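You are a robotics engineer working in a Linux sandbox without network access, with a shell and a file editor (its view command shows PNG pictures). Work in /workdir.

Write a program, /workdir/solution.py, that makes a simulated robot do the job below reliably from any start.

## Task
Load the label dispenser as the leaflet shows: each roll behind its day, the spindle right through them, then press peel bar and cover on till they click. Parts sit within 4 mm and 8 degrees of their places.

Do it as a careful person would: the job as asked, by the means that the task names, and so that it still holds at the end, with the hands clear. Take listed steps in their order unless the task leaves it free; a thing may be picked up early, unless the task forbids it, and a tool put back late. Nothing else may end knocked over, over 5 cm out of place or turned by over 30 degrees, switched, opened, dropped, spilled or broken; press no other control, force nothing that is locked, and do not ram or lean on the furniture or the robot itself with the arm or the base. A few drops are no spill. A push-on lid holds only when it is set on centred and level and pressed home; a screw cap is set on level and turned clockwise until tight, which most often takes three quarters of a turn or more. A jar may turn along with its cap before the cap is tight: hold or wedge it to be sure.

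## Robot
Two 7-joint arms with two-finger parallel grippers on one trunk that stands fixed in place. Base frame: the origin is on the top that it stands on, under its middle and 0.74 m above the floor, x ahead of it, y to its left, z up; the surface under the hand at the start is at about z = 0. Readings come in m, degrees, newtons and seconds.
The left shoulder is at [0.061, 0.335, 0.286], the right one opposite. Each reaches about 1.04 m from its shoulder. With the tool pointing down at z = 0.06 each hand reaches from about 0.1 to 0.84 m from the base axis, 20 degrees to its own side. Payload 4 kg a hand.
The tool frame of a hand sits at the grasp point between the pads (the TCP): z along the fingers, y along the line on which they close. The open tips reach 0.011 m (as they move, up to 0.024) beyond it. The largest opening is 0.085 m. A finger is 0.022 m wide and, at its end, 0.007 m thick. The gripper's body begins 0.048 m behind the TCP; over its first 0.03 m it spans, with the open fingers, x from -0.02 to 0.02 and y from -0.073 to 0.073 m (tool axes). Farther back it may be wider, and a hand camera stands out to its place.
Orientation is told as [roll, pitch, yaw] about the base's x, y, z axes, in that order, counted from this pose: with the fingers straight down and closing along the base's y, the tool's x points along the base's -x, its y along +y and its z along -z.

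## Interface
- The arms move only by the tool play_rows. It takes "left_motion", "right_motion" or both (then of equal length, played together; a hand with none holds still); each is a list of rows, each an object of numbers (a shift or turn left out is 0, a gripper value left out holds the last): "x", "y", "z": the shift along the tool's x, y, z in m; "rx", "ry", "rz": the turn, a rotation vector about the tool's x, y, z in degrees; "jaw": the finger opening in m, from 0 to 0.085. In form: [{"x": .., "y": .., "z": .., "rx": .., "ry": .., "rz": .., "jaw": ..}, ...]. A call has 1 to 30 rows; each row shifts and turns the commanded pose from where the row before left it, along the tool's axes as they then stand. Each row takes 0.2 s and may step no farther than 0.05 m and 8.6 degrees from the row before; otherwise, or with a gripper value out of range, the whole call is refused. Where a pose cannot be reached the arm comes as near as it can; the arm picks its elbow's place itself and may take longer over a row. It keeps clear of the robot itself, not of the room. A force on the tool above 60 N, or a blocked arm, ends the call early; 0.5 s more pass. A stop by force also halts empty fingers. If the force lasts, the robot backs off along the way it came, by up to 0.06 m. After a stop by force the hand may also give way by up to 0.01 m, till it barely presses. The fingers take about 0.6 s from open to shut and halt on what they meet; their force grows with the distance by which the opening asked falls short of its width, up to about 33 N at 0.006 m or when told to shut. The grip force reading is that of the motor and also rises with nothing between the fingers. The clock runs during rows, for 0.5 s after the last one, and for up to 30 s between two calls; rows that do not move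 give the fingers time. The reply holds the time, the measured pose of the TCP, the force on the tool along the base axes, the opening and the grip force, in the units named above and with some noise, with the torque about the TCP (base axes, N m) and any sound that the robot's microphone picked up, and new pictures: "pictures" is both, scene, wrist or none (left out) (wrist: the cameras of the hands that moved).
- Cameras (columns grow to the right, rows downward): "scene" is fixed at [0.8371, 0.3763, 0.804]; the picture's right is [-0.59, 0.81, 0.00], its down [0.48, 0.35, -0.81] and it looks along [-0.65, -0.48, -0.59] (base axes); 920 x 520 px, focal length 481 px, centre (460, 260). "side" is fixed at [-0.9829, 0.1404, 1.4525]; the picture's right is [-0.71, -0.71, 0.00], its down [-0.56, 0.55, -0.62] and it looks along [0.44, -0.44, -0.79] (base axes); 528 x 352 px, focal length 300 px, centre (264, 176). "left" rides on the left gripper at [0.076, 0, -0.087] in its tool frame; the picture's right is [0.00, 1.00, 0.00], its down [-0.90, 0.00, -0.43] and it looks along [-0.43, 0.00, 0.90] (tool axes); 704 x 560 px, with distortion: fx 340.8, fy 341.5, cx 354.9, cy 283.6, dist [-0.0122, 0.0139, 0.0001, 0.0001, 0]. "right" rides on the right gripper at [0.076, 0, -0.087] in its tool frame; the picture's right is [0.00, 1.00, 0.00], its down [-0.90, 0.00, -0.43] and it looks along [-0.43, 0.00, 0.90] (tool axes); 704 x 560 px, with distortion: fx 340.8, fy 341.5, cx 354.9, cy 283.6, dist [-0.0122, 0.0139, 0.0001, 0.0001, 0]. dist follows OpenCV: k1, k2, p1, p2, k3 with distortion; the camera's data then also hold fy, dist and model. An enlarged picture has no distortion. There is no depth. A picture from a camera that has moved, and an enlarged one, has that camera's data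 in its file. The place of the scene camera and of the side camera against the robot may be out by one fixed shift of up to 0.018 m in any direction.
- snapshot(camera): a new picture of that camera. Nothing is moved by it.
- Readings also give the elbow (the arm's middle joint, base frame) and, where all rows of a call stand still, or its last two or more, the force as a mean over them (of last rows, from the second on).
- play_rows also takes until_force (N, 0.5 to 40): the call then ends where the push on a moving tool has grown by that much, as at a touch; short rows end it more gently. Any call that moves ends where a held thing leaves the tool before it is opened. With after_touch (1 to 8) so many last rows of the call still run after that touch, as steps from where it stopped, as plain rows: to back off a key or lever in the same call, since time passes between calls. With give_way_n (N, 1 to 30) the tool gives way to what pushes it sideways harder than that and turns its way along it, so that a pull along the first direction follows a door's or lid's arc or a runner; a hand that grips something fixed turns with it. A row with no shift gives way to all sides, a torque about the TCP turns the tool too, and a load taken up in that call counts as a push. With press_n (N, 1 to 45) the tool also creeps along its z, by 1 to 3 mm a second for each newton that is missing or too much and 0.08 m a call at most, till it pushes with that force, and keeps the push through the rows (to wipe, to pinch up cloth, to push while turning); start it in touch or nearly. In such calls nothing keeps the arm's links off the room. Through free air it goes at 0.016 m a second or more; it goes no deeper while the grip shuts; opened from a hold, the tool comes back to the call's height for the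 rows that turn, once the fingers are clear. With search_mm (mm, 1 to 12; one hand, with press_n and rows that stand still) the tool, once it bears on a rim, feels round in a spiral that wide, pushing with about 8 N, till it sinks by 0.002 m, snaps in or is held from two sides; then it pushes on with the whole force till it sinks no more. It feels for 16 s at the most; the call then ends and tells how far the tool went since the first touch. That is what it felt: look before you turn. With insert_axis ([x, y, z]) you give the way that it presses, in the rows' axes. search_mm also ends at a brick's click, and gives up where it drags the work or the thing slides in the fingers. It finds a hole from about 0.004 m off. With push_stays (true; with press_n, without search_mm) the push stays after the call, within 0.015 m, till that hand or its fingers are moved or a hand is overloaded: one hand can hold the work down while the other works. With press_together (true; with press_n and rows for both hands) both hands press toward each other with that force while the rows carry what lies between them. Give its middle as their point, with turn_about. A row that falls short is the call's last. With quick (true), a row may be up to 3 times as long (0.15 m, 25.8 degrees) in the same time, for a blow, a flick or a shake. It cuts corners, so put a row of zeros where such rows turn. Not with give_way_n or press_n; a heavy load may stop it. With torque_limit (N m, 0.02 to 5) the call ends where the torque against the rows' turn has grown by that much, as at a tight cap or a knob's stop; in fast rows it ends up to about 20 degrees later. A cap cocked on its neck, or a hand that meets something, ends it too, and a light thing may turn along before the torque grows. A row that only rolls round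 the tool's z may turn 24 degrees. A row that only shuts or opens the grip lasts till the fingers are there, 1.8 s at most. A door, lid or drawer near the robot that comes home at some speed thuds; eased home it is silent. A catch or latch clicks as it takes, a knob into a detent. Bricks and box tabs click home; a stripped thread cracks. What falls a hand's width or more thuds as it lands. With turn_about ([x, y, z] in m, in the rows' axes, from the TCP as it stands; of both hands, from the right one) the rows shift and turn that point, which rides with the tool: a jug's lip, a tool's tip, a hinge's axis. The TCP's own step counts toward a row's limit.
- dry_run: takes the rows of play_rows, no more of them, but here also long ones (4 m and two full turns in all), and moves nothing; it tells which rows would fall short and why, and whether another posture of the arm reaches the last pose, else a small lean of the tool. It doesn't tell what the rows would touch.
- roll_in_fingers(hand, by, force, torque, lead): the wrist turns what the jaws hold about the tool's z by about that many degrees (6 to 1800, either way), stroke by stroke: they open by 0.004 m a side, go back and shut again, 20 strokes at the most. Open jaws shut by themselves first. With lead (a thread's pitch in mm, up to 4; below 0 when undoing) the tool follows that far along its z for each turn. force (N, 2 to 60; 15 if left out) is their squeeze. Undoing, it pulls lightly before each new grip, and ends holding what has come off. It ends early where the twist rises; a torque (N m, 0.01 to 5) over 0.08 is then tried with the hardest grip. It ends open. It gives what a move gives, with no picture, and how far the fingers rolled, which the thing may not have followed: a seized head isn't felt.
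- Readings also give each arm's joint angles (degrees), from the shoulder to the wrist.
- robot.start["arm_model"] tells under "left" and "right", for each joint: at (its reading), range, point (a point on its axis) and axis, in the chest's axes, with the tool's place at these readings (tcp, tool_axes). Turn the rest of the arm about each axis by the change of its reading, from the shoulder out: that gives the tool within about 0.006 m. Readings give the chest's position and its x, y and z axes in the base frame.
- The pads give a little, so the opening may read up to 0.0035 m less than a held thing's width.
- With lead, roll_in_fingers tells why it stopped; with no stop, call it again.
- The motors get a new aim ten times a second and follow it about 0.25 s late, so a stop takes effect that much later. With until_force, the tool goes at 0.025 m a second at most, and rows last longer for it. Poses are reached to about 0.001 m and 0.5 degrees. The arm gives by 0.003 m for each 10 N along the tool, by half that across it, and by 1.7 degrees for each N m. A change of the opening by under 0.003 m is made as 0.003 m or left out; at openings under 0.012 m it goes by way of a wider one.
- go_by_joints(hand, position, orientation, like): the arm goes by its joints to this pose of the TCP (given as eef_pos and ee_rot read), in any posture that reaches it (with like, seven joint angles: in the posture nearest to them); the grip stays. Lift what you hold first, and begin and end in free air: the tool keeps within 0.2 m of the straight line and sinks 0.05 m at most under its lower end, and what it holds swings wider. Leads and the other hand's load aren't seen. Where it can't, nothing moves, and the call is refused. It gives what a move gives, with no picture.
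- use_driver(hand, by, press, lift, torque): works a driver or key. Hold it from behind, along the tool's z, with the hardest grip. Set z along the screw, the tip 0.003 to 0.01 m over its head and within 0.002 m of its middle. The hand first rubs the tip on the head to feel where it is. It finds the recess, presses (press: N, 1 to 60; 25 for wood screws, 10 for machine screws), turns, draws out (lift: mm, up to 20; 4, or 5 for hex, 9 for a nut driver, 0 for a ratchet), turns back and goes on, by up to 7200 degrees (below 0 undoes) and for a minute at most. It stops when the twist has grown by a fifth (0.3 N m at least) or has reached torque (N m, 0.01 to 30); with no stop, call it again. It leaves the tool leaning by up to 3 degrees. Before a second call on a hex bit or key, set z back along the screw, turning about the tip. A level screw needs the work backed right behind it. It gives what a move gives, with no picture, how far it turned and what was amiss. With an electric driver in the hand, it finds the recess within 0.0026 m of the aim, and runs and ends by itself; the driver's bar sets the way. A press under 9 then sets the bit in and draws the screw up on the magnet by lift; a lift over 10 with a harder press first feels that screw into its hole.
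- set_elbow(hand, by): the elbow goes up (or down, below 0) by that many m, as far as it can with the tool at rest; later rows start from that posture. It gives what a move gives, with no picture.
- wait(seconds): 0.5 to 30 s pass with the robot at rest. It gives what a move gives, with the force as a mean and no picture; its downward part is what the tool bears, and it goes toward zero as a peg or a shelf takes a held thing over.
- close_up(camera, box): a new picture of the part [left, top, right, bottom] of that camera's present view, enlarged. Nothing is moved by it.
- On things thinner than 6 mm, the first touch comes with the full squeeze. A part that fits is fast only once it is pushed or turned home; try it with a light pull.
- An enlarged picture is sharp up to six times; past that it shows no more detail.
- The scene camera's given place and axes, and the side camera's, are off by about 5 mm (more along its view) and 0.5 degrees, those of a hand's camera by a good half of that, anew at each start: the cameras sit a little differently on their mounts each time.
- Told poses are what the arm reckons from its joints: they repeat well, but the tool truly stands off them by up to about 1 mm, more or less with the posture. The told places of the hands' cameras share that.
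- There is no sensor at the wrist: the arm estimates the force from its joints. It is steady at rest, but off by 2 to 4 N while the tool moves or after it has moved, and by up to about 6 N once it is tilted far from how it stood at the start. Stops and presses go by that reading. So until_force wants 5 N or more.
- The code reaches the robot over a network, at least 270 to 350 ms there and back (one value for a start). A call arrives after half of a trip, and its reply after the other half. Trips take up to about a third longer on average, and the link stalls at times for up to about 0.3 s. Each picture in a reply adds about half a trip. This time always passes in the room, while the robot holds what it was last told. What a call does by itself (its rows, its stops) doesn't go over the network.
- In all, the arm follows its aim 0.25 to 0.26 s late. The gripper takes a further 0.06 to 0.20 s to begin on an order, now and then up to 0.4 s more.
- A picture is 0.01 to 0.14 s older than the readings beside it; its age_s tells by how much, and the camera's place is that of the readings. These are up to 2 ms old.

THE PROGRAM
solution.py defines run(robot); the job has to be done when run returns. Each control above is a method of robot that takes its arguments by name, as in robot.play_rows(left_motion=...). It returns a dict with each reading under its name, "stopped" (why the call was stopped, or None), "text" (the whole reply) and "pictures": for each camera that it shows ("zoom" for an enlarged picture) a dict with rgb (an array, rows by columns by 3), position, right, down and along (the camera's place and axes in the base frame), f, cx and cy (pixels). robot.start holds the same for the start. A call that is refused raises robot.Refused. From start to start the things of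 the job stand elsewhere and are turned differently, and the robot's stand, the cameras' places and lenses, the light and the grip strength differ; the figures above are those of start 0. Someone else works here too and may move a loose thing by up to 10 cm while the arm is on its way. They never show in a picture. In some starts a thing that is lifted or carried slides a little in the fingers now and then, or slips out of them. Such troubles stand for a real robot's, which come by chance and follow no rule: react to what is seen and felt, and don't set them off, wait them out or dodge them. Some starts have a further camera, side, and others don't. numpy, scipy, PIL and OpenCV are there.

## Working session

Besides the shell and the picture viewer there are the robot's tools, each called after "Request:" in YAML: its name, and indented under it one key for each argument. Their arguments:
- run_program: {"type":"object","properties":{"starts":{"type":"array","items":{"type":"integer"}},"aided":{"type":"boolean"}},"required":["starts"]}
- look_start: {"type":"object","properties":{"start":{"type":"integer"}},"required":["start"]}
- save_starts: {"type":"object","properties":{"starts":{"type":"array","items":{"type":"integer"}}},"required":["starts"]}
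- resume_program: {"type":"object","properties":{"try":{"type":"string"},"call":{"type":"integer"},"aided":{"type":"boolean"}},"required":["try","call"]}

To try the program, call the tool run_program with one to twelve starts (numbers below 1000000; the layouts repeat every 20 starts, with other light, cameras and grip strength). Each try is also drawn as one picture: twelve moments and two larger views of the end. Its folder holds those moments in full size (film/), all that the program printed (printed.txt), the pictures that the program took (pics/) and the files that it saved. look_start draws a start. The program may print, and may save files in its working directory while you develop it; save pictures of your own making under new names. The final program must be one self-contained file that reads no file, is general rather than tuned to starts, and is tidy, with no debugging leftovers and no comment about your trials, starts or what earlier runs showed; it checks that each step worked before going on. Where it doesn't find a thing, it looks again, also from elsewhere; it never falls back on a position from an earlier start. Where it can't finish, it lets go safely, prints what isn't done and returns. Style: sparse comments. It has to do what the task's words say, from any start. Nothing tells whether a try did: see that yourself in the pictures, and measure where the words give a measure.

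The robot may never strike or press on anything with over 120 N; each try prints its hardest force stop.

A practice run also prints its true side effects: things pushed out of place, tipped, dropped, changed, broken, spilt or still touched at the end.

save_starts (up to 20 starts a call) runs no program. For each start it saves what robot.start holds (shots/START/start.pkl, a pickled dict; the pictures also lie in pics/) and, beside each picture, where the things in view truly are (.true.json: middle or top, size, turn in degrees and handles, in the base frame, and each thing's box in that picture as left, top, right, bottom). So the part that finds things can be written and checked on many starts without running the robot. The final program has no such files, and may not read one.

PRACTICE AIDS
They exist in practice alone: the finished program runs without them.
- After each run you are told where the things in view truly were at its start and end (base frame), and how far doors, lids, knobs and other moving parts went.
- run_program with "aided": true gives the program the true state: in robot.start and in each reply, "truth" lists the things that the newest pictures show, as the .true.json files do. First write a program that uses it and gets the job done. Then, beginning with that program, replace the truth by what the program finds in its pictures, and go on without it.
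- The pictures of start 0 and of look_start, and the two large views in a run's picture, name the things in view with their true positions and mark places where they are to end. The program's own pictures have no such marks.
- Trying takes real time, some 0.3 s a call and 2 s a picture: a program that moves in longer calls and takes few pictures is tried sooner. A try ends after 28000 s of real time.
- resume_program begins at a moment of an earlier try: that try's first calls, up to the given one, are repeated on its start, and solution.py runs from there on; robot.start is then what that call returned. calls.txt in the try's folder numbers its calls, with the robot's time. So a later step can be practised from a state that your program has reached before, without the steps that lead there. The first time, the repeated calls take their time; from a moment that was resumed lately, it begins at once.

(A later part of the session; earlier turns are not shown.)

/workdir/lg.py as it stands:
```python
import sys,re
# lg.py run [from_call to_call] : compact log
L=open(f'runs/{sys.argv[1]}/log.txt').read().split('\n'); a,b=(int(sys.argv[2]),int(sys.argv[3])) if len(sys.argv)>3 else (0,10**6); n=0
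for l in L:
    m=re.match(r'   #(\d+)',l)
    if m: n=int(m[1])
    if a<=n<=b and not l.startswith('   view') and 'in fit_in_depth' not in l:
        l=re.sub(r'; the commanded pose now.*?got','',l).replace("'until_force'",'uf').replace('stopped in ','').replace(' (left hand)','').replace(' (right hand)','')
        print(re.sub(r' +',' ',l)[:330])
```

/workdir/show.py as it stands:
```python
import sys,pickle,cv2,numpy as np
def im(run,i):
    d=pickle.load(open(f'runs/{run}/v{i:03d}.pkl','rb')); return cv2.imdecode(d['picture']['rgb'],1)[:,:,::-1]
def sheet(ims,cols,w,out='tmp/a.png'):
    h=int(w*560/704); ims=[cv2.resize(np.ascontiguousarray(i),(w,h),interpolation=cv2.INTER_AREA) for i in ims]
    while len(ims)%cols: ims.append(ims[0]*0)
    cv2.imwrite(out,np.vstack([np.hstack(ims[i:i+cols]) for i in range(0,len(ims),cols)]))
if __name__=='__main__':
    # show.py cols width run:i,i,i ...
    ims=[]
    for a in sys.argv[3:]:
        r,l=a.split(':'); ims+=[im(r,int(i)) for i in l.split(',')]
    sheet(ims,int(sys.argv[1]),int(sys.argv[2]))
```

View /workdir/tmp/a.png

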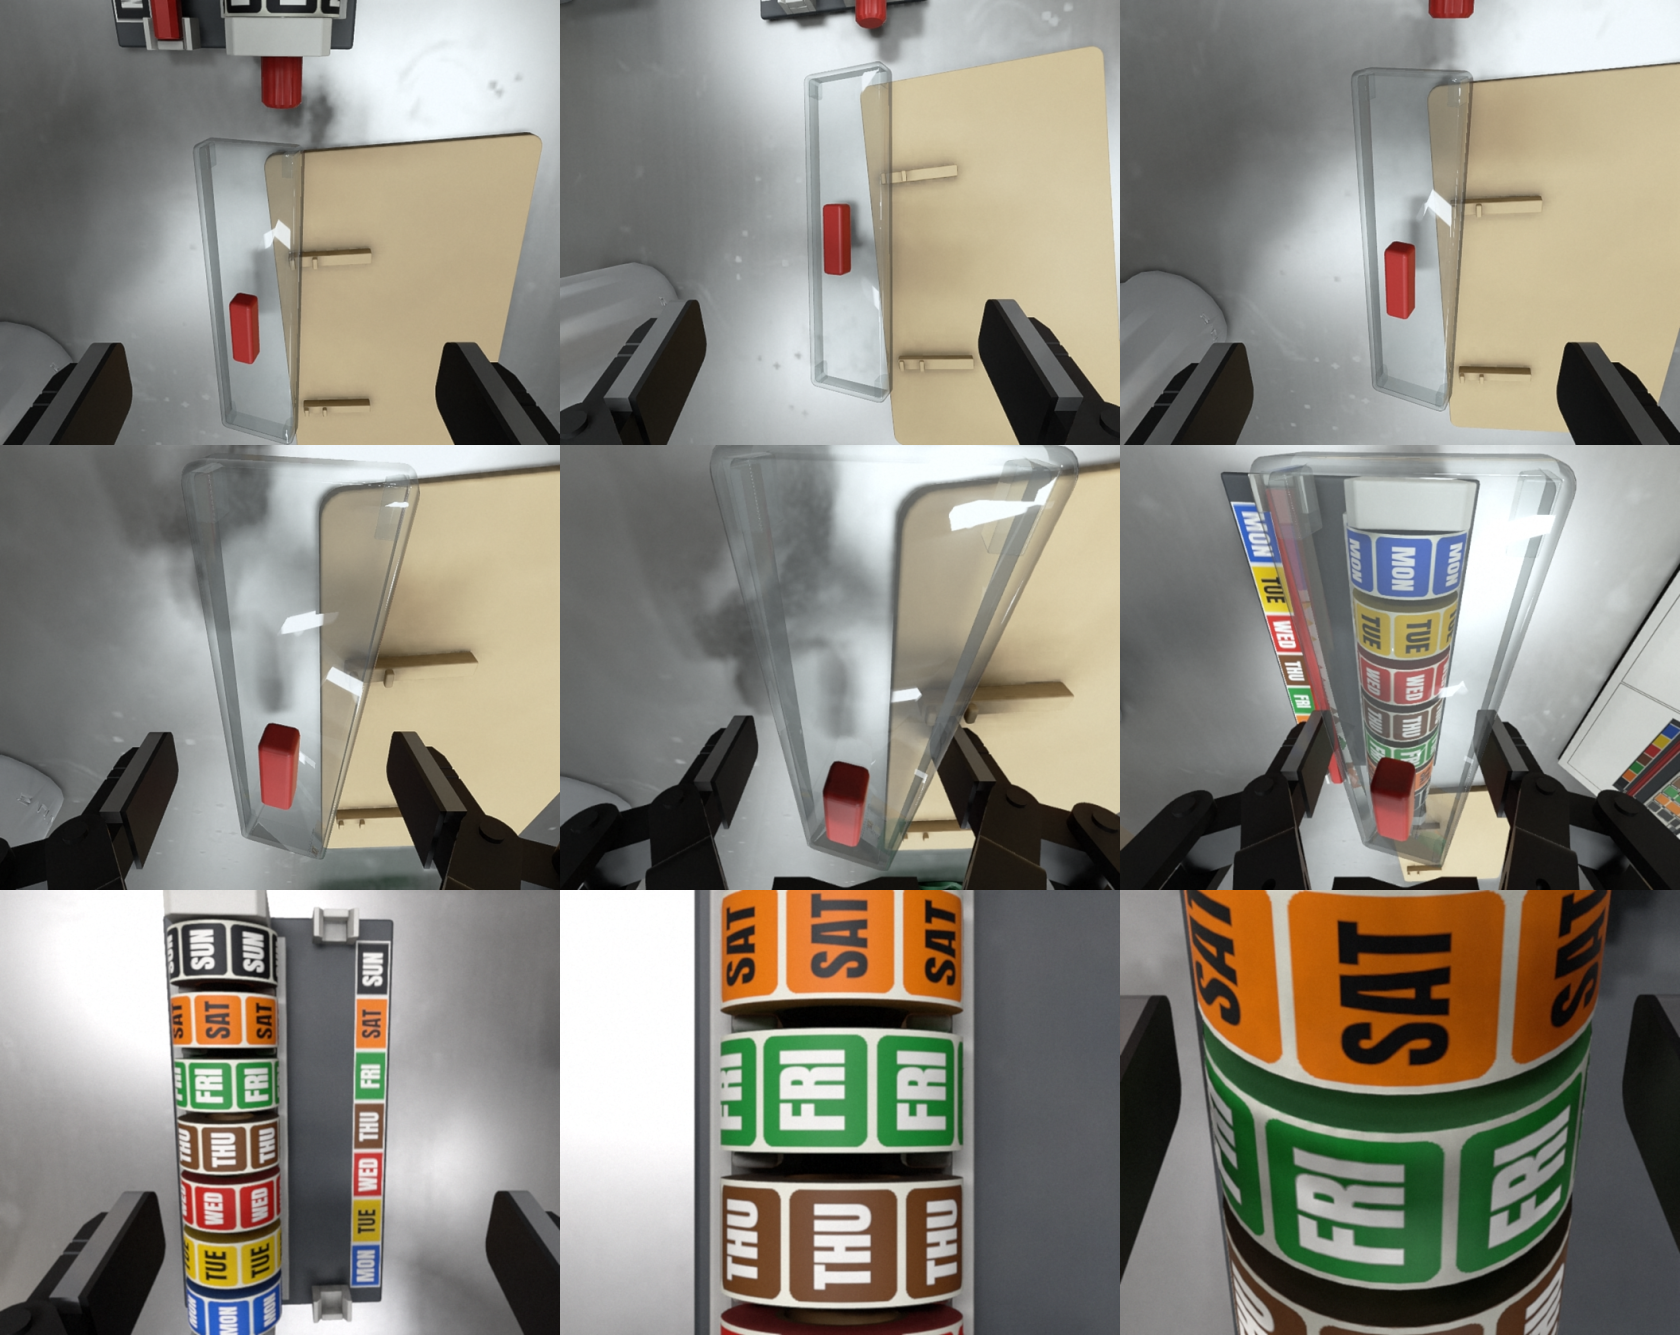

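```bash
cd /workdir && python3 lg.py 042_start54 | sed -E 's/ j-?[0-9]+( -?[0-9]+){6}//' | cut -c1-150 | grep -B14 -A3 "PRINT Sunday"; echo; python3 lg.py 042_start78 | cut -c1-210 | grep -B9 -A8 "PRINT peel"; sed -n 300,312p src/d_job.py
```

```text
 #184 t=359 l [342.5 289.9 117.4] [-0.2, 0.1, 93.2] F[0.0, 0.5, -0.6] w68.3 
 #185 t=361 l [341.6 289.8 82.8] [-0.2, 0.1, 93.2] {uf: 7} F[-0.4, 0.5, -0.7] w68.3 
fit Sunday roll in grasp v[54]: [342.1 290.1 34.2] yaw -86.12 tilt -0.13 q=0.92 moved [-0.1 0.2 -0.1 0. 0.1 0.1]
 #187 t=364 l [342.8 290. 42.7] [-0.2, 0.1, 93.2] {uf: 7} F[-0.3, 0.2, -1.4] w68.3 
fit Sunday roll in grasp v[55]: [342.3 289.7 34.3] yaw -86.15 tilt -0.17 q=0.91 moved [ 0.3 0.2 0.1 -0. 0. -0. ]
 #189 t=366 l [343. 290. 42.8] [-0.2, 0.1, 93.2] F[-0.2, 0.9, -1.9] w51.5 
 #190 t=367 l [343.2 289.4 54.5] [-0.3, 0.1, 93.2] F[0.6, 0.7, -2.0] w51.5 
 #191 t=369 l [342. 289.8 105. ] [-0.2, 0.1, 93.3] F[-1.2, 1.7, -2.0] w51.5 
 #192 t=374 l [281.2 -59.6 105.3] [-0.3, 0.7, 88.6] F[0.5, 1.3, -1.9] w51.3 
fit Sunday roll in check_hold v[56]: [282.1 -58.9 103.6] yaw -91.09 tilt -0.57 slid [-1.9 0.8 6.4 -0. 0.9 -0.4]
fit dispenser in check_dispenser v[56]: [257.8 31.2 7.5] yaw -90.21 tilt 0.00 q=0.86 moved [-0.7 0.2 -0.1 0. 0. -0. ]
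 #194 t=378 l [282.4 -59.6 91.7] [-0.3, 1.2, 89.2] F[0.1, 0.4, -2.0] w51.3 
 #195 t=382 l [281.8 -60.5 44.8] [-0.3, 1.2, 89.1] {uf: 6} F[-1.4, 2.0, 0.0] w51.3 row 12: TOUCH
 #196 t=383 l [281.9 -60.6 44.8] [-0.3, 1.3, 89.2] {uf: 6} F[-0.1, 1.9, 0.5] w51.3 row 2: TOUCH
PRINT Sunday roll: it does not go down into its bay
 #197 t=385 l [282.7 -60.8 114.9] [-0.4, 1.3, 89.2] F[1.0, -0.8, -2.0] w51.3 
 #198 t=390 l [343.5 288.1 113.4] [-0.2, 1.2, 93.4] F[-0.4, -0.4, -0.8] w51.3 
 #199 t=394 l [343. 287.8 35.2] [-0.1, 1.2, 93.3] {uf: 7} F[-0.7, -0.7, 3.4] w51.3 

 #305 t=580 r [226.3 63.5 45.6] [0.1, -2.6, -89.7] F[-1.0, -8.1, 9.4] w11.8 j57 39 -14 106 17 38 7 
 #306 t=582 r [226.5 62.3 45.6] [0.1, -1.0, -89.5] {uf: 8} F[-1.9, 0.0, 0.7] w11.8 j56 39 -15 108 17 35 7 row 1: TOUCH
 #307 t=583 r [226.4 62. 45.9] [0.0, -0.1, -89.5] {uf: 8} F[-0.2, 0.1, 1.9] w11.8 j56 38 -15 109 17 34 7 row 2: TOUCH
 #308 t=586 r [226.3 61.4 43.8] [0.1, 1.5, -89.5] {uf: 30} F[1.2, -1.0, 0.3] w11.8 j55 38 -15 111 17 31 7 heard: snap | row 12: TOUCH
 #309 t=587 r [226.3 61.4 43.8] [0.1, 1.5, -89.5] F[1.6, -2.3, 1.4] w11.8 j55 38 -15 111 17 31 7 
 #310 t=589 r [226.3 61.4 43.7] [0.1, 1.5, -89.5] F[0.9, 1.3, -0.9] w18.1 j55 38 -15 111 17 31 7 
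 #311 t=590 r [226.7 62.1 56. ] [0.0, 2.0, -89.5] F[-0.5, 1.6, -0.4] w18.1 j54 36 -16 110 16 32 8 
 #312 t=592 r [226.6 57.6 119. ] [0.0, 2.1, -89.5] F[0.4, 0.5, -1.3] w18.1 j51 29 -20 108 13 42 11 
 #313 t=594 r [234.5 1.7 161.4] [0.0, 24.9, -90.2] F[1.7, 0.4, 0.4] w84.7 j9 17 -47 131 -7 15 43 
PRINT peel bar: the right arm did not get there
 #314 t=596 r [235.5 14.3 167.2] [0.2, 20.8, -89.7] F[2.3, 1.3, -0.2] w84.7 j20 16 -38 126 -2 22 35 
fit dispenser in see_dispenser v[85]: [256. 31.1 8. ] yaw -89.86 tilt 0.00 q=0.70 moved [0.3 0.2 0. 0. 0. 0. ]
 #316 t=598 r [3.037e+02 2.000e-01 1.703e+02] [-30.3, 22.6, -102.5] F[0.9, 0.3, 0.3] w84.7 j-3 39 -46 106 -12 49 54 
 #317 t=600 r [303.1 -0.4 170. ] [-30.5, 22.5, -102.7] F[1.4, -0.8, 0.6] w84.7 j7 33 -29 107 -26 53 68 
fit peel bar in inspect v[86]: [226.9 30.8 21.5] yaw -89.60 tilt 0.11 q=0.85 moved [ 0.6 0.6 -1.5 0. -0.1 0.3]
 #319 t=603 r [234.2 17.6 190.3] [-3.1, 19.3, -91.3] F[0.3, 0.1, -0.7] w84.7 j29 13 -26 121 -13 32 45 
fit peel bar in inspect v[86, 87]: [226.3 30.9 20.8] yaw -89.69 tilt 0.02 rolled 0 q=0.87
fit peel bar in inspect v[86, 87]: [227.2 31. 22.3] yaw -89.66 tilt 0.08 rolled 90 q=0.70
        hand.set_jaw(min(opening, 0.085))
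        hand.line(shift(z=0.012) @ hand.aim, 0.006)
        hand.line(shift(z=0.063) @ hand.aim, 0.02)

    def let_go_safely(self):
        for hand in sorted(self.hands, key=lambda hand: bool(hand.held)):
            thing = hand.held
            if thing:
                if thing is self.spindle and thing.in_dispenser:
                    self.withdraw(hand)
                down = self.holding_at(hand, hand.origin)
                if gap(hand.aim, at_height(down, hand.aim[2, 3]))[0] > 0.02:
                    hand.rise(max(down[2, 3] + 0.065, 0.115))
```

```bash
cd /workdir && python3 lg.py 042_start78 | sed -E 's/ j-?[0-9]+( -?[0-9]+){6}//' | cut -c1-150 | awk '/fit peel bar/{p=1} /fit cover/{p=0} p' | sed -n '8,20p;36,70p'; sed -n 288,298p src/d_job.py; python3 show.py 3 560 042_start54:56 042_start78:83,84
```

```text
fit peel bar in grasp v[83]: [ 350.5 -270.1 21.9] yaw -90.07 tilt 0.03 q=1.00 moved [-0.2 0.2 0.4 0. -0. 0. ]
 #295 t=561 r [ 350.3 -240.5 38.8] [0.0, 0.1, -89.8] F[1.6, -0.1, 0.3] w11.8 
 #296 t=562 r [ 350.7 -240.6 50.8] [0.0, 0.1, -89.9] F[0.6, 0.1, -1.2] w11.8 
 #297 t=564 r [ 350.3 -240.6 94. ] [0.0, 0.1, -89.9] F[-0.4, 0.1, -0.3] w11.8 
 #298 t=567 r [ 228.1 -240.6 93.4] [-3.2, -1.3, -89.9] F[0.8, 0.0, -0.6] w11.8 
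 #299 t=571 r [227.4 60.2 93.5] [0.1, 0.3, -90.1] F[-0.3, 0.5, -0.5] w11.8 
 #300 t=572 r [227.1 60.9 70.6] [0.2, -0.4, -90.0] {uf: 7} F[-0.2, 2.3, 3.0] w11.8 
fit peel bar in check_hold v[84]: [226.2 28.9 54.8] yaw -90.61 tilt 0.43 slid [ 0.5 -0.9 1.4 -0. 0. -0.7]
fit dispenser in check_dispenser v[84]: [255.8 31.4 8. ] yaw -89.89 tilt 0.00 q=0.58 moved [-1.2 -0.7 0.2 0. 0. -0. ]
 #302 t=575 r [226.5 61.1 63. ] [-0.1, -3.5, -89.6] F[-1.3, 5.1, -0.8] w11.8 
 #303 t=577 r [226.3 62.3 48. ] [0.0, -3.8, -89.4] {uf: 7} F[-1.0, 1.7, -0.9] w11.8 row 5: TOUCH
 #304 t=579 r [226.7 63.9 45.8] [-0.3, -4.7, -89.5] F[0.4, -8.7, 4.8] w11.8 
 #305 t=580 r [226.3 63.5 45.6] [0.1, -2.6, -89.7] F[-1.0, -8.1, 9.4] w11.8 
fit peel bar in inspect v[86, 87]: [226.3 30.9 20.8] yaw -89.69 tilt 0.02 rolled 0 q=0.87
fit peel bar in inspect v[86, 87]: [227.2 31. 22.3] yaw -89.66 tilt 0.08 rolled 90 q=0.70
 #321 t=612 r [226.5 60.8 114. ] [-0.1, 0.0, -89.5] F[0.9, 0.9, -0.1] w21.5 
 #322 t=614 r [226.4 60.6 79.7] [-0.1, 0.1, -89.5] {uf: 7} F[1.2, 0.4, -1.3] w21.5 
fit peel bar in grasp v[88]: [225.9 31.9 22.7] yaw -89.64 tilt -0.03 q=0.96 moved [-1. -0.4 1.9 -0. 0. 0. ]
 #324 t=617 r [226. 62.4 41.8] [-0.1, 0.1, -89.5] {uf: 7} F[0.2, 0.6, -1.4] w21.5 
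fit peel bar in grasp v[89]: [226. 32. 22.6] yaw -89.64 tilt -0.03 q=0.95 moved [-0.1 0.1 -0. 0. 0. 0. ]
 #326 t=619 r [226.4 62.4 42. ] [-0.1, 0.1, -89.5] F[1.3, 0.6, -0.7] w11.8 
 #327 t=621 r [226.4 61.2 48.5] [-0.7, 0.1, -89.2] F[2.0, -0.9, -13.9] w12.6 
 #328 t=622 r [226.5 61.8 96.6] [-0.1, 0.2, -89.5] F[-0.4, 1.2, -2.0] w12.6 heard: pop
 #329 t=624 r [226.4 61.8 96.1] [-0.1, 0.2, -89.5] F[-0.4, 1.3, -1.7] w12.6 
 #330 t=625 r [226.4 61.8 96.2] [-0.1, 0.2, -89.5] F[-0.4, 1.3, -1.7] w12.6 
 #331 t=627 r [226.6 61.5 71.9] [-0.1, 0.1, -89.5] {uf: 7} F[-0.2, -0.2, -0.3] w12.6 
fit peel bar in check_hold v[90]: [226.6 30.7 52. ] yaw -89.39 tilt -0.01 slid [ 0.2 -0.1 -0.8 0. -0. 0.2]
fit dispenser in check_dispenser v[90]: [253.2 29.6 8.1] yaw -89.78 tilt 0.00 q=0.57 moved [ 1.5 -2.8 0.1 0. 0. 0.1]
 #333 t=629 r [223.8 57.8 68.1] [0.1, -3.9, -90.0] F[-0.3, 0.3, -0.3] w12.6 
 #334 t=631 r [223.2 57.9 50.1] [0.1, -3.8, -90.0] {uf: 7} F[1.2, 0.5, -1.5] w12.6 
 #335 t=633 r [223.5 62.9 50.4] [0.0, -3.9, -89.8] F[-1.2, -1.5, 0.6] w12.6 
 #336 t=634 r [223.6 62. 46.9] [0.0, -1.7, -89.8] F[-0.6, -2.4, -0.2] w12.6 
 #337 t=635 r [224. 61.2 44. ] [0.3, -0.4, -89.5] {uf: 8} F[0.3, -2.8, 0.5] w11.8 
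 #338 t=639 r [224.1 60.9 42. ] [0.2, -0.4, -89.4] {uf: 30} F[0.3, -3.6, 0.7] w11.8 heard: snap | row 12: TOUCH
 #339 t=640 r [224.1 60.9 42. ] [0.2, -0.3, -89.5] F[0.4, -3.0, 0.8] w11.8 
 #340 t=641 r [224.1 62.4 42. ] [-0.3, 0.1, -90.0] F[1.1, -0.2, -0.2] w18.1 
 #341 t=642 r [223.7 62.2 53.9] [-0.3, 0.1, -90.0] F[-0.2, 0.4, -1.1] w18.1 
 #342 t=644 r [224.5 62.4 117.3] [-0.3, 0.2, -90.0] F[0.3, 0.5, -0.7] w18.1 
 #343 t=645 r [224.3 62.4 120.5] [-0.3, 0.1, -90.0] F[0.5, 1.0, -0.3] w18.1 
 #344 t=647 r [232.4 11.2 166.5] [0.2, 20.5, -89.8] F[0.2, 1.1, -1.2] w85.1 
fit dispenser in see_dispenser v[91]: [254. 30. 8.1] yaw -88.90 tilt 0.00 q=0.71 moved [-0.5 0.8 0.1 0. 0. 0.9]
fit peel bar in sits v[91]: [224.2 28.9 22.4] yaw -89.22 tilt -0.72 q=0.93 moved [ 0.5 -0.3 -0.8 0. 0.7 -0.3]
 #346 t=651 r [ 417.7 -223. 170.4] [0.1, -2.4, -89.9] F[-0.8, 0.1, 0.2] w85.1 
        giver.set_jaw(part.width + 0.02)
        giver.line(giver.aim @ shift(z=-0.08))
        giver.park()
        taker.holds = min((taker.holds, taker.holds @ turn(Z, 180)),
                          key=lambda holds: abs(taker.twist(self.seat(part) @ inv(holds))))
        taker.origin = at_height(self.dispenser.pose @ shift(y=0.11), -part.lowest(np.eye(4)))
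        taker.line(tool_pose(taker.aim[:3, 3], yaw_and_lean(taker.aim)[0]))
        taker.line(shift(-0.06, 0, -0.08) @ taker.aim)
        return taker

    def release(self, hand, opening):
```

View /workdir/tmp/a.png

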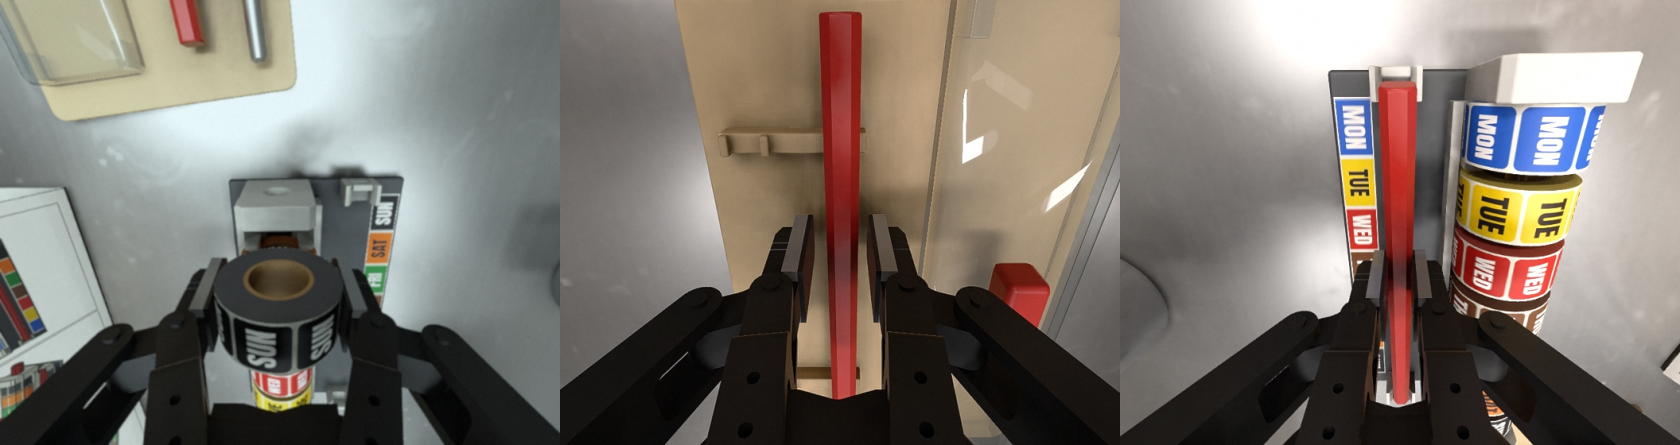

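```bash
cd /workdir && wc -l src/*.py && cat mk.py ed.py && cat src/a_base.py src/b_view.py
```

```text
  101 src/a_base.py
  435 src/b2_models.py
  214 src/b_view.py
  220 src/c_hand.py
  608 src/d_job.py
   92 src/dev.py
   13 src/e_run.py
   29 src/t_gather.py
  107 src/t_mech.py
 1819 total
import sys,pickle,base64
# mk.py [final] | [run view experiment.py]
src=''.join(open(f'src/{p}.py').read() for p in ('a_base','b_view','b2_models','c_hand','d_job','e_run'))
if len(sys.argv)>1 and sys.argv[1]=='final': pass
else:
    src+=open('src/dev.py').read()
    if len(sys.argv)>3:
        d=pickle.load(open(f'runs/{sys.argv[1]}/v{int(sys.argv[2]):03d}.pkl','rb'))
        print('state at call',d['call'])
        src+='\nimport base64\nSTATE=_pk.loads(base64.b64decode(%r))\n'%base64.b64encode(pickle.dumps(d['state']))+open(sys.argv[3]).read()
compile(src,'s','exec')
open('solution.py','w').write(src)
def sub(s,a,b,n=1):
    assert s.count(a)>=1,a
    return s.replace(a,b) if n==0 else s.replace(a,b,n)
def block(s,a,b,new):
    i=s.index(a); j=s.index(b,i); return s[:i]+new+s[j:]
class F:
    def __init__(self,n): self.p=f'src/{n}.py'; self.s=open(self.p).read()
    def __enter__(self): return self
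    def __exit__(self,*a):
        if a[0] is None: open(self.p,'w').write(self.s)
    def sub(self,a,b,n=1): self.s=sub(self.s,a,b,n)
    def block(self,a,b,new): self.s=block(self.s,a,b,new)
"""Load a day-label dispenser: seven rolls, the spindle, the peel bar and the cover."""
from itertools import combinations, product

import cv2
import numpy as np
from scipy.optimize import least_squares
from scipy.spatial.transform import Rotation

MM = 0.001
X, Y, Z = np.eye(3)
TOOL_DOWN = np.diag([-1.0, 1.0, -1.0, 1.0])


class Failed(Exception):
    """A step did not work."""


# ---------------------------------------------------------------- poses (4 x 4)

def unit(v):
    return v / (np.linalg.norm(v, axis=-1, keepdims=True) + 1e-12)


def wrap(degrees, period=360):
    return (degrees + period / 2) % period - period / 2


def pose_of(position=(0, 0, 0), axes=np.eye(3)):
    pose = np.eye(4)
    pose[:3, :3], pose[:3, 3] = axes, position
    return pose


def shift(x=0.0, y=0.0, z=0.0):
    return pose_of((x, y, z))


def turn(axis, degrees):
    return pose_of(axes=Rotation.from_rotvec(np.radians(degrees) * np.asarray(axis)).as_matrix())


def flat(x, y, z, yaw):
    return shift(x, y, z) @ turn(Z, yaw)


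def from_step(step):
    return pose_of(step[:3], Rotation.from_rotvec(step[3:]).as_matrix())


def to_step(pose):
    return np.r_[pose[:3, 3], Rotation.from_matrix(pose[:3, :3]).as_rotvec()]


def inv(pose):
    return pose_of(-pose[:3, :3].T @ pose[:3, 3], pose[:3, :3].T)


def apply(pose, points):
    return np.asarray(points) @ pose[:3, :3].T + pose[:3, 3]


def yaw_of(pose):
    return np.degrees(np.arctan2(pose[1, 0], pose[0, 0]))


def gap(a, b):
    """Distance and angle (degrees) between two poses."""
    step = to_step(inv(a) @ b)
    return np.linalg.norm(step[:3]), np.degrees(np.linalg.norm(step[3:]))


def between(a, b, share):
    spin = Rotation.from_rotvec(share * to_step(inv(a) @ b)[3:]).as_matrix()
    return pose_of((a + share * (b - a))[:3, 3], a[:3, :3] @ spin)


def steps(a, b, metres, degrees):
    count = int(max(np.divide(gap(a, b), (metres, degrees)))) + 1
    return [between(a, b, (k + 1) / count) for k in range(count)]


def at_height(pose, z):
    return shift(z=z - pose[2, 3]) @ pose


def levelled(pose, least_tilt=0.04):
    """The same place and x axis, with y horizontal; a slight tilt is taken as none."""
    if abs(pose[2, 0]) < least_tilt:
        return flat(*pose[:3, 3], yaw_of(pose))
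    y = unit(np.cross(Z, pose[:3, 0])) if abs(pose[2, 0]) < 0.999 else pose[:3, 1]
    return pose_of(pose[:3, 3], np.stack([pose[:3, 0], y, np.cross(pose[:3, 0], y)], 1))


def offset(pose, place):
    """Shift (m) of a part in the axes of its place, and the angle between their x axes."""
    local = inv(place) @ pose
    return local[:3, 3], np.degrees(np.arccos(min(abs(local[0, 0]), 1)))


def box_corners(xs, ys, zs):
    return np.array(list(product(xs, ys, zs)), float)


# ---------------------------------------------------------------- pictures

# Hue, saturation, brightness and chroma ranges of each colour.
COLOURS = {
    "blue": ((195, 250), (0.33, 2), (0.10, 2), (-1, 2)),
    "yellow": ((42.5, 66), (0.47, 2), (0.22, 2), (-1, 2)),
    "red": ((-18, 13), (0.36, 2), (0.12, 2), (-1, 2)),
    "brown": ((12, 30.5), (0.22, 0.72), (0.08, 0.72), (-1, 0.40)),
    "green": ((85, 165), (0.25, 2), (0.10, 2), (-1, 2)),
    "orange": ((15, 34), (0.56, 2), (0.25, 2), (0.27, 2)),
    "black": ((-99, 999), (-1, 0.36), (-1, 0.38), (-1, 2)),
    "wood": ((29, 46), (0.16, 0.70), (0.20, 2), (-1, 2)),
}
SOFTNESS = (4.0, 0.12, 0.10, 0.08)


def likeness(rgb, colour):
    """How much each pixel is of that colour, from 0 to 1."""
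    rgb = np.ascontiguousarray(rgb, np.float32)
    hue, _, value = np.moveaxis(cv2.cvtColor(rgb.reshape(1, -1, 3), cv2.COLOR_RGB2HSV).reshape(rgb.shape), -1, 0)
    chroma = value - rgb.min(-1)
    result = 1.0
    features = ((hue + 40) % 360 - 40, chroma / (value + 0.02), value, chroma)
    for feature, (low, high), soft in zip(features, COLOURS[colour], SOFTNESS):
        result = result * np.clip(np.minimum(feature - low, high - feature) / soft + 0.5, 0, 1)
    return result.astype(np.float32)


def white_balance(rgb):
    """Gains that make the commonest pale colour neutral."""
    pixels = rgb[::4, ::4].reshape(-1, 3).astype(float)
    pixels = pixels[(pixels.min(1) > 40) & (pixels.max(1) < 235)]
    gain = np.ones(3)
    for paleness in (0.6, 0.85, 0.9):
        balanced = pixels * gain
        pale = pixels[balanced.min(1) > paleness * balanced.max(1)]
        if len(pale) > 100:
            gain = 1 / np.median(pale / pale.mean(1, keepdims=True), 0)
    return gain.astype(np.float32)


def camera_pose(picture):
    axes = np.stack([picture["right"], picture["down"], picture["along"]], 1)
    return pose_of(picture["position"], Rotation.from_matrix(axes).as_matrix())


def project(lens, camera, points):
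    local = apply(inv(camera), points)
    x, y = (local[..., i] / np.maximum(local[..., 2], 1e-3) for i in (0, 1))
    if lens.get("dist") is not None:
        k1, k2, p1, p2, k3 = lens["dist"]
        r = np.minimum(x * x + y * y, 4.0)
        x, y = x * k + 2 * p1 * x * y + p2 * (r + 2 * x * x), y * k + p1 * (r + 2 * y * y) + 2 * p2 * x * y
    return np.stack([lens["f"] * x + lens["cx"], lens.get("fy", lens["f"]) * y + lens["cy"]], -1)


def sample(image, pixels):
    grid = np.clip(pixels - 0.5, -9, 9999).astype(np.float32)
    return cv2.remap(image, grid[..., 0], grid[..., 1], cv2.INTER_LINEAR)


def tip_reach(opening):
    """How far the finger tips stand beyond the grasp point."""
    return 0.011 + 0.0133 * (1 - min(opening / 0.085, 1.0) ** 2.3)


def gripper_blocks(opening):
    """Convex pieces that enclose the gripper, in the tool's frame."""
    w, tip = opening / 2, tip_reach(opening)
    pad = box_corners((-0.011, 0.011), (w, w + 0.007), (tip, tip - 0.038))
    back = np.r_[box_corners((-0.008, 0.008), (w + 0.006, w + 0.014), (tip - 0.002,)),
                 box_corners((-0.014, 0.014), (w + 0.002, w + 0.024), (tip - 0.04,))]
    links = np.r_[box_corners((-0.016, 0.016), (w + 0.002, w + 0.034), (tip - 0.044,)),
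                  box_corners((-0.02, 0.02), (0.008, 0.075), (-0.07,))]
    palm = box_corners((-0.02, 0.02), (0, 0.03), (-0.054, -0.08))
    return [block * (1, side, 1) for block in (pad, back, links, palm) for side in (-1, 1)]


def hand_points(opening):
    """Points all over the gripper, its camera and the wrist."""
    blocks = [*gripper_blocks(opening), box_corners((0.05, 0.1), (-0.025, 0.025), (-0.075, -0.115)),
              prism(circle(0.047, 8), (-0.1, -0.33))[:, ::-1]]
    return np.concatenate([np.linspace(a, b, 5) for block in blocks for a, b in combinations(block, 2)])


class View:
    """A picture of a hand's camera."""

    def __init__(self, hand, picture):
        self.hand, self.lens = hand, picture
        self.image = picture["rgb"].astype(np.float32) * (hand.gain / 255)
        self.told = camera_pose(picture)
        self.tool = self.told @ inv(hand.bracket)
        self.clear = np.ones(self.image.shape[:2], np.float32)
        self.maps = {}
        self.hide(self.tool, hand.opening)

    @property
    def camera(self):
        return self.told @ self.hand.mount

    @property
    def eye(self):
        return self.camera[:3, 3]

    def project(self, points):
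        return project(self.lens, self.camera, points)

    def hull(self, points):
        return cv2.convexHull(np.clip(self.project(points), -5000, 5000).astype(np.int32))

    def hide(self, tool, opening):
        for block in gripper_blocks(opening):
            cv2.fillConvexPoly(self.clear, self.hull(apply(tool, block)), 0)

    def scale(self, point):
        """Pixels to the metre at that point."""
        return self.lens["f"] / max(apply(inv(self.camera), point)[2], 0.02)

    def at_level(self, pixel, z):
        """The point at height z that is seen at this pixel."""
        target = np.array(pixel, float)
        for _ in range(3):
            ray = self.camera[:3, :3] @ [*((target - (self.lens["cx"], self.lens["cy"])) / self.lens["f"]), 1]
            point = self.eye + ray * (z - self.eye[2]) / min(ray[2], -0.05)
            target += pixel - self.project(point)
        return point

    def map(self, colour):
        if colour not in self.maps:
            self.maps[colour] = likeness(cv2.GaussianBlur(self.image, (0, 0), 0.8), colour) * self.clear
        return self.maps[colour]

    def values(self, image, points):
        return sample(image, self.project(np.reshape(points, (-1, 1, 3))))[:, 0]

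    def sees(self, points):
        return self.values(self.clear, points) > 0.99

    def blobs(self, colour, z, least, join=0.0):
        """Pixel lists of the patches of a colour whose area at height z is at least the given one."""
        scale = self.scale(self.at_level(np.array(self.clear.shape[::-1]) / 2, z))
        mask = (self.map(colour) > 0.5).astype(np.uint8)
        size = int(join * scale) | 1
        mask = cv2.morphologyEx(mask, cv2.MORPH_CLOSE, np.ones((size, size), np.uint8))
        count, labels, stats, _ = cv2.connectedComponentsWithStats(mask)
        large = [i for i in np.argsort(-stats[:, 4]) if i and stats[i, 4] > least * scale ** 2]
        return [np.argwhere(labels == i)[:, ::-1] + 0.5 for i in large[:14]]

    def cross_sections(self, points, tangents, outward, offsets, along):
        centre = self.project(points)
        tangent = unit(self.project(points + 1e-4 * tangents) - centre)
        normal = tangent[:, ::-1] * (1, -1)
        normal *= np.where(((self.project(points + 1e-4 * outward) - centre) * normal).sum(1) < 0, -1, 1)[:, None]
        grid = centre[:, None] + normal[:, None] * np.atleast_2d(offsets)[..., None]
        profile = np.mean([sample(self.image, grid + k * tangent[:, None]) for k in along], 0)
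        return centre, normal, profile, sample(self.clear, grid)

    def find_edges(self, points, tangents, outward, colour, reach):
        """Where a colour ends near each point: pixel, normal, and whether it was found and could be seen."""
        if colour == "steel":
            return self.find_rod(points, tangents, outward, reach)
        scale = self.scale(points.mean(0))
        pitch = max(0.5, scale * 0.00015)
        count = int(max(reach * scale, 1.5) / pitch) + 5
        offsets = np.arange(-count, count + 1) * pitch
        centre, normal, profile, clear = self.cross_sections(points, tangents, outward, offsets,
                                                             pitch * np.array([-4, -2, 0, 2, 4]))
        like = likeness(profile, colour)
        slope = np.linalg.norm(profile[:, 6:-2] - profile[:, 2:-6], axis=2)
        inside, outside = np.maximum(like[:, :-8], like[:, 1:-7]), np.minimum(like[:, 8:], like[:, 7:-1])
        brighter = profile[:, 7:-1].min(2) - profile[:, 1:-7].min(2)
        score = np.sqrt(slope) * inside * np.maximum(1 - outside, np.clip(brighter * 6 - 0.3, 0, 1))
        rows, best = np.arange(len(points)), score.argmax(1)
        found = score[rows, best] > 0.12
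        for _ in range(3):
            near = np.clip(best[:, None] + (-1, 0, 1), 0, slope.shape[1] - 1)
            best = near[rows, slope[rows[:, None], near].argmax(1)]
        found &= (best > 0) & (best < slope.shape[1] - 1)
        best = np.clip(best, 1, slope.shape[1] - 2)
        a, b, c = (slope[rows, best + k] for k in (-1, 0, 1))
        offset = offsets[best + 4] + pitch * np.clip(0.5 * (a - c) / np.minimum(a - 2 * b + c, -1e-6), -1, 1)
        visible = clear[:, count - 4:count + 5].min(1) > 0.99
        found &= visible & (clear[rows, best + 7] > 0.99) & (clear[rows, best + 1] > 0.99)
        return centre + normal * offset[:, None], normal, found, visible

    def find_rod(self, points, tangents, outward, reach):
        """As find_edges, for the middle line of the steel rod: a streaky band with a bright line along it."""
        pitch, half = ROD_RADIUS / 20, 32
        count = int(max(reach, 2 * MM) / pitch) + half
        normals = unit(np.cross(tangents, points - self.eye))
        offsets = np.arange(-count, count + 1) * pitch
        grid = points[:, None] + normals[:, None] * offsets[:, None]
        profile = np.mean([sample(self.image, self.project(grid + k * MM * tangents[:, None]))
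                           for k in range(-6, 7, 2)], 0)
        visible = sample(self.clear, self.project(grid[:, count - 26:count + 27])).min(1) > 0.99
        window = np.lib.stride_tricks.sliding_window_view(profile, 2 * half + 1, axis=1)
        pale = window.min(2)
        shine = pale[..., 22:-22].max(2) - np.maximum(pale[..., 12:22].min(2), pale[..., -22:-12].min(2))
        changes = np.minimum(np.linalg.norm(window[..., 4:] - window[..., :-4], axis=2), 0.06)
        band = changes[..., 8:-8].mean(2) - (changes[..., :7].mean(2) + changes[..., -7:].mean(2)) / 3
        score = band * np.clip(shine / 0.06, 0, 1) * visible[:, None]
        rows, places = np.arange(len(points)), np.arange(score.shape[1])
        ends = np.array(list(product(places[::2], repeat=2)))
        lines = np.rint(np.linspace(*ends.T, len(points)).T).astype(int)
        line = lines[score[rows, lines].sum(1).argmax()]
        score *= abs(places - line[:, None]) <= 5
        weight = np.maximum(score - 0.85 * score.max(1, keepdims=True), 0) + 1e-9
        offset = weight @ offsets[half:-half] / weight.sum(1)
        normal = unit(self.project(points + 1e-4 * normals) - self.project(points))
        return self.project(points + normals * offset[:, None]), normal, score.max(1) > 0.012, visible
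```

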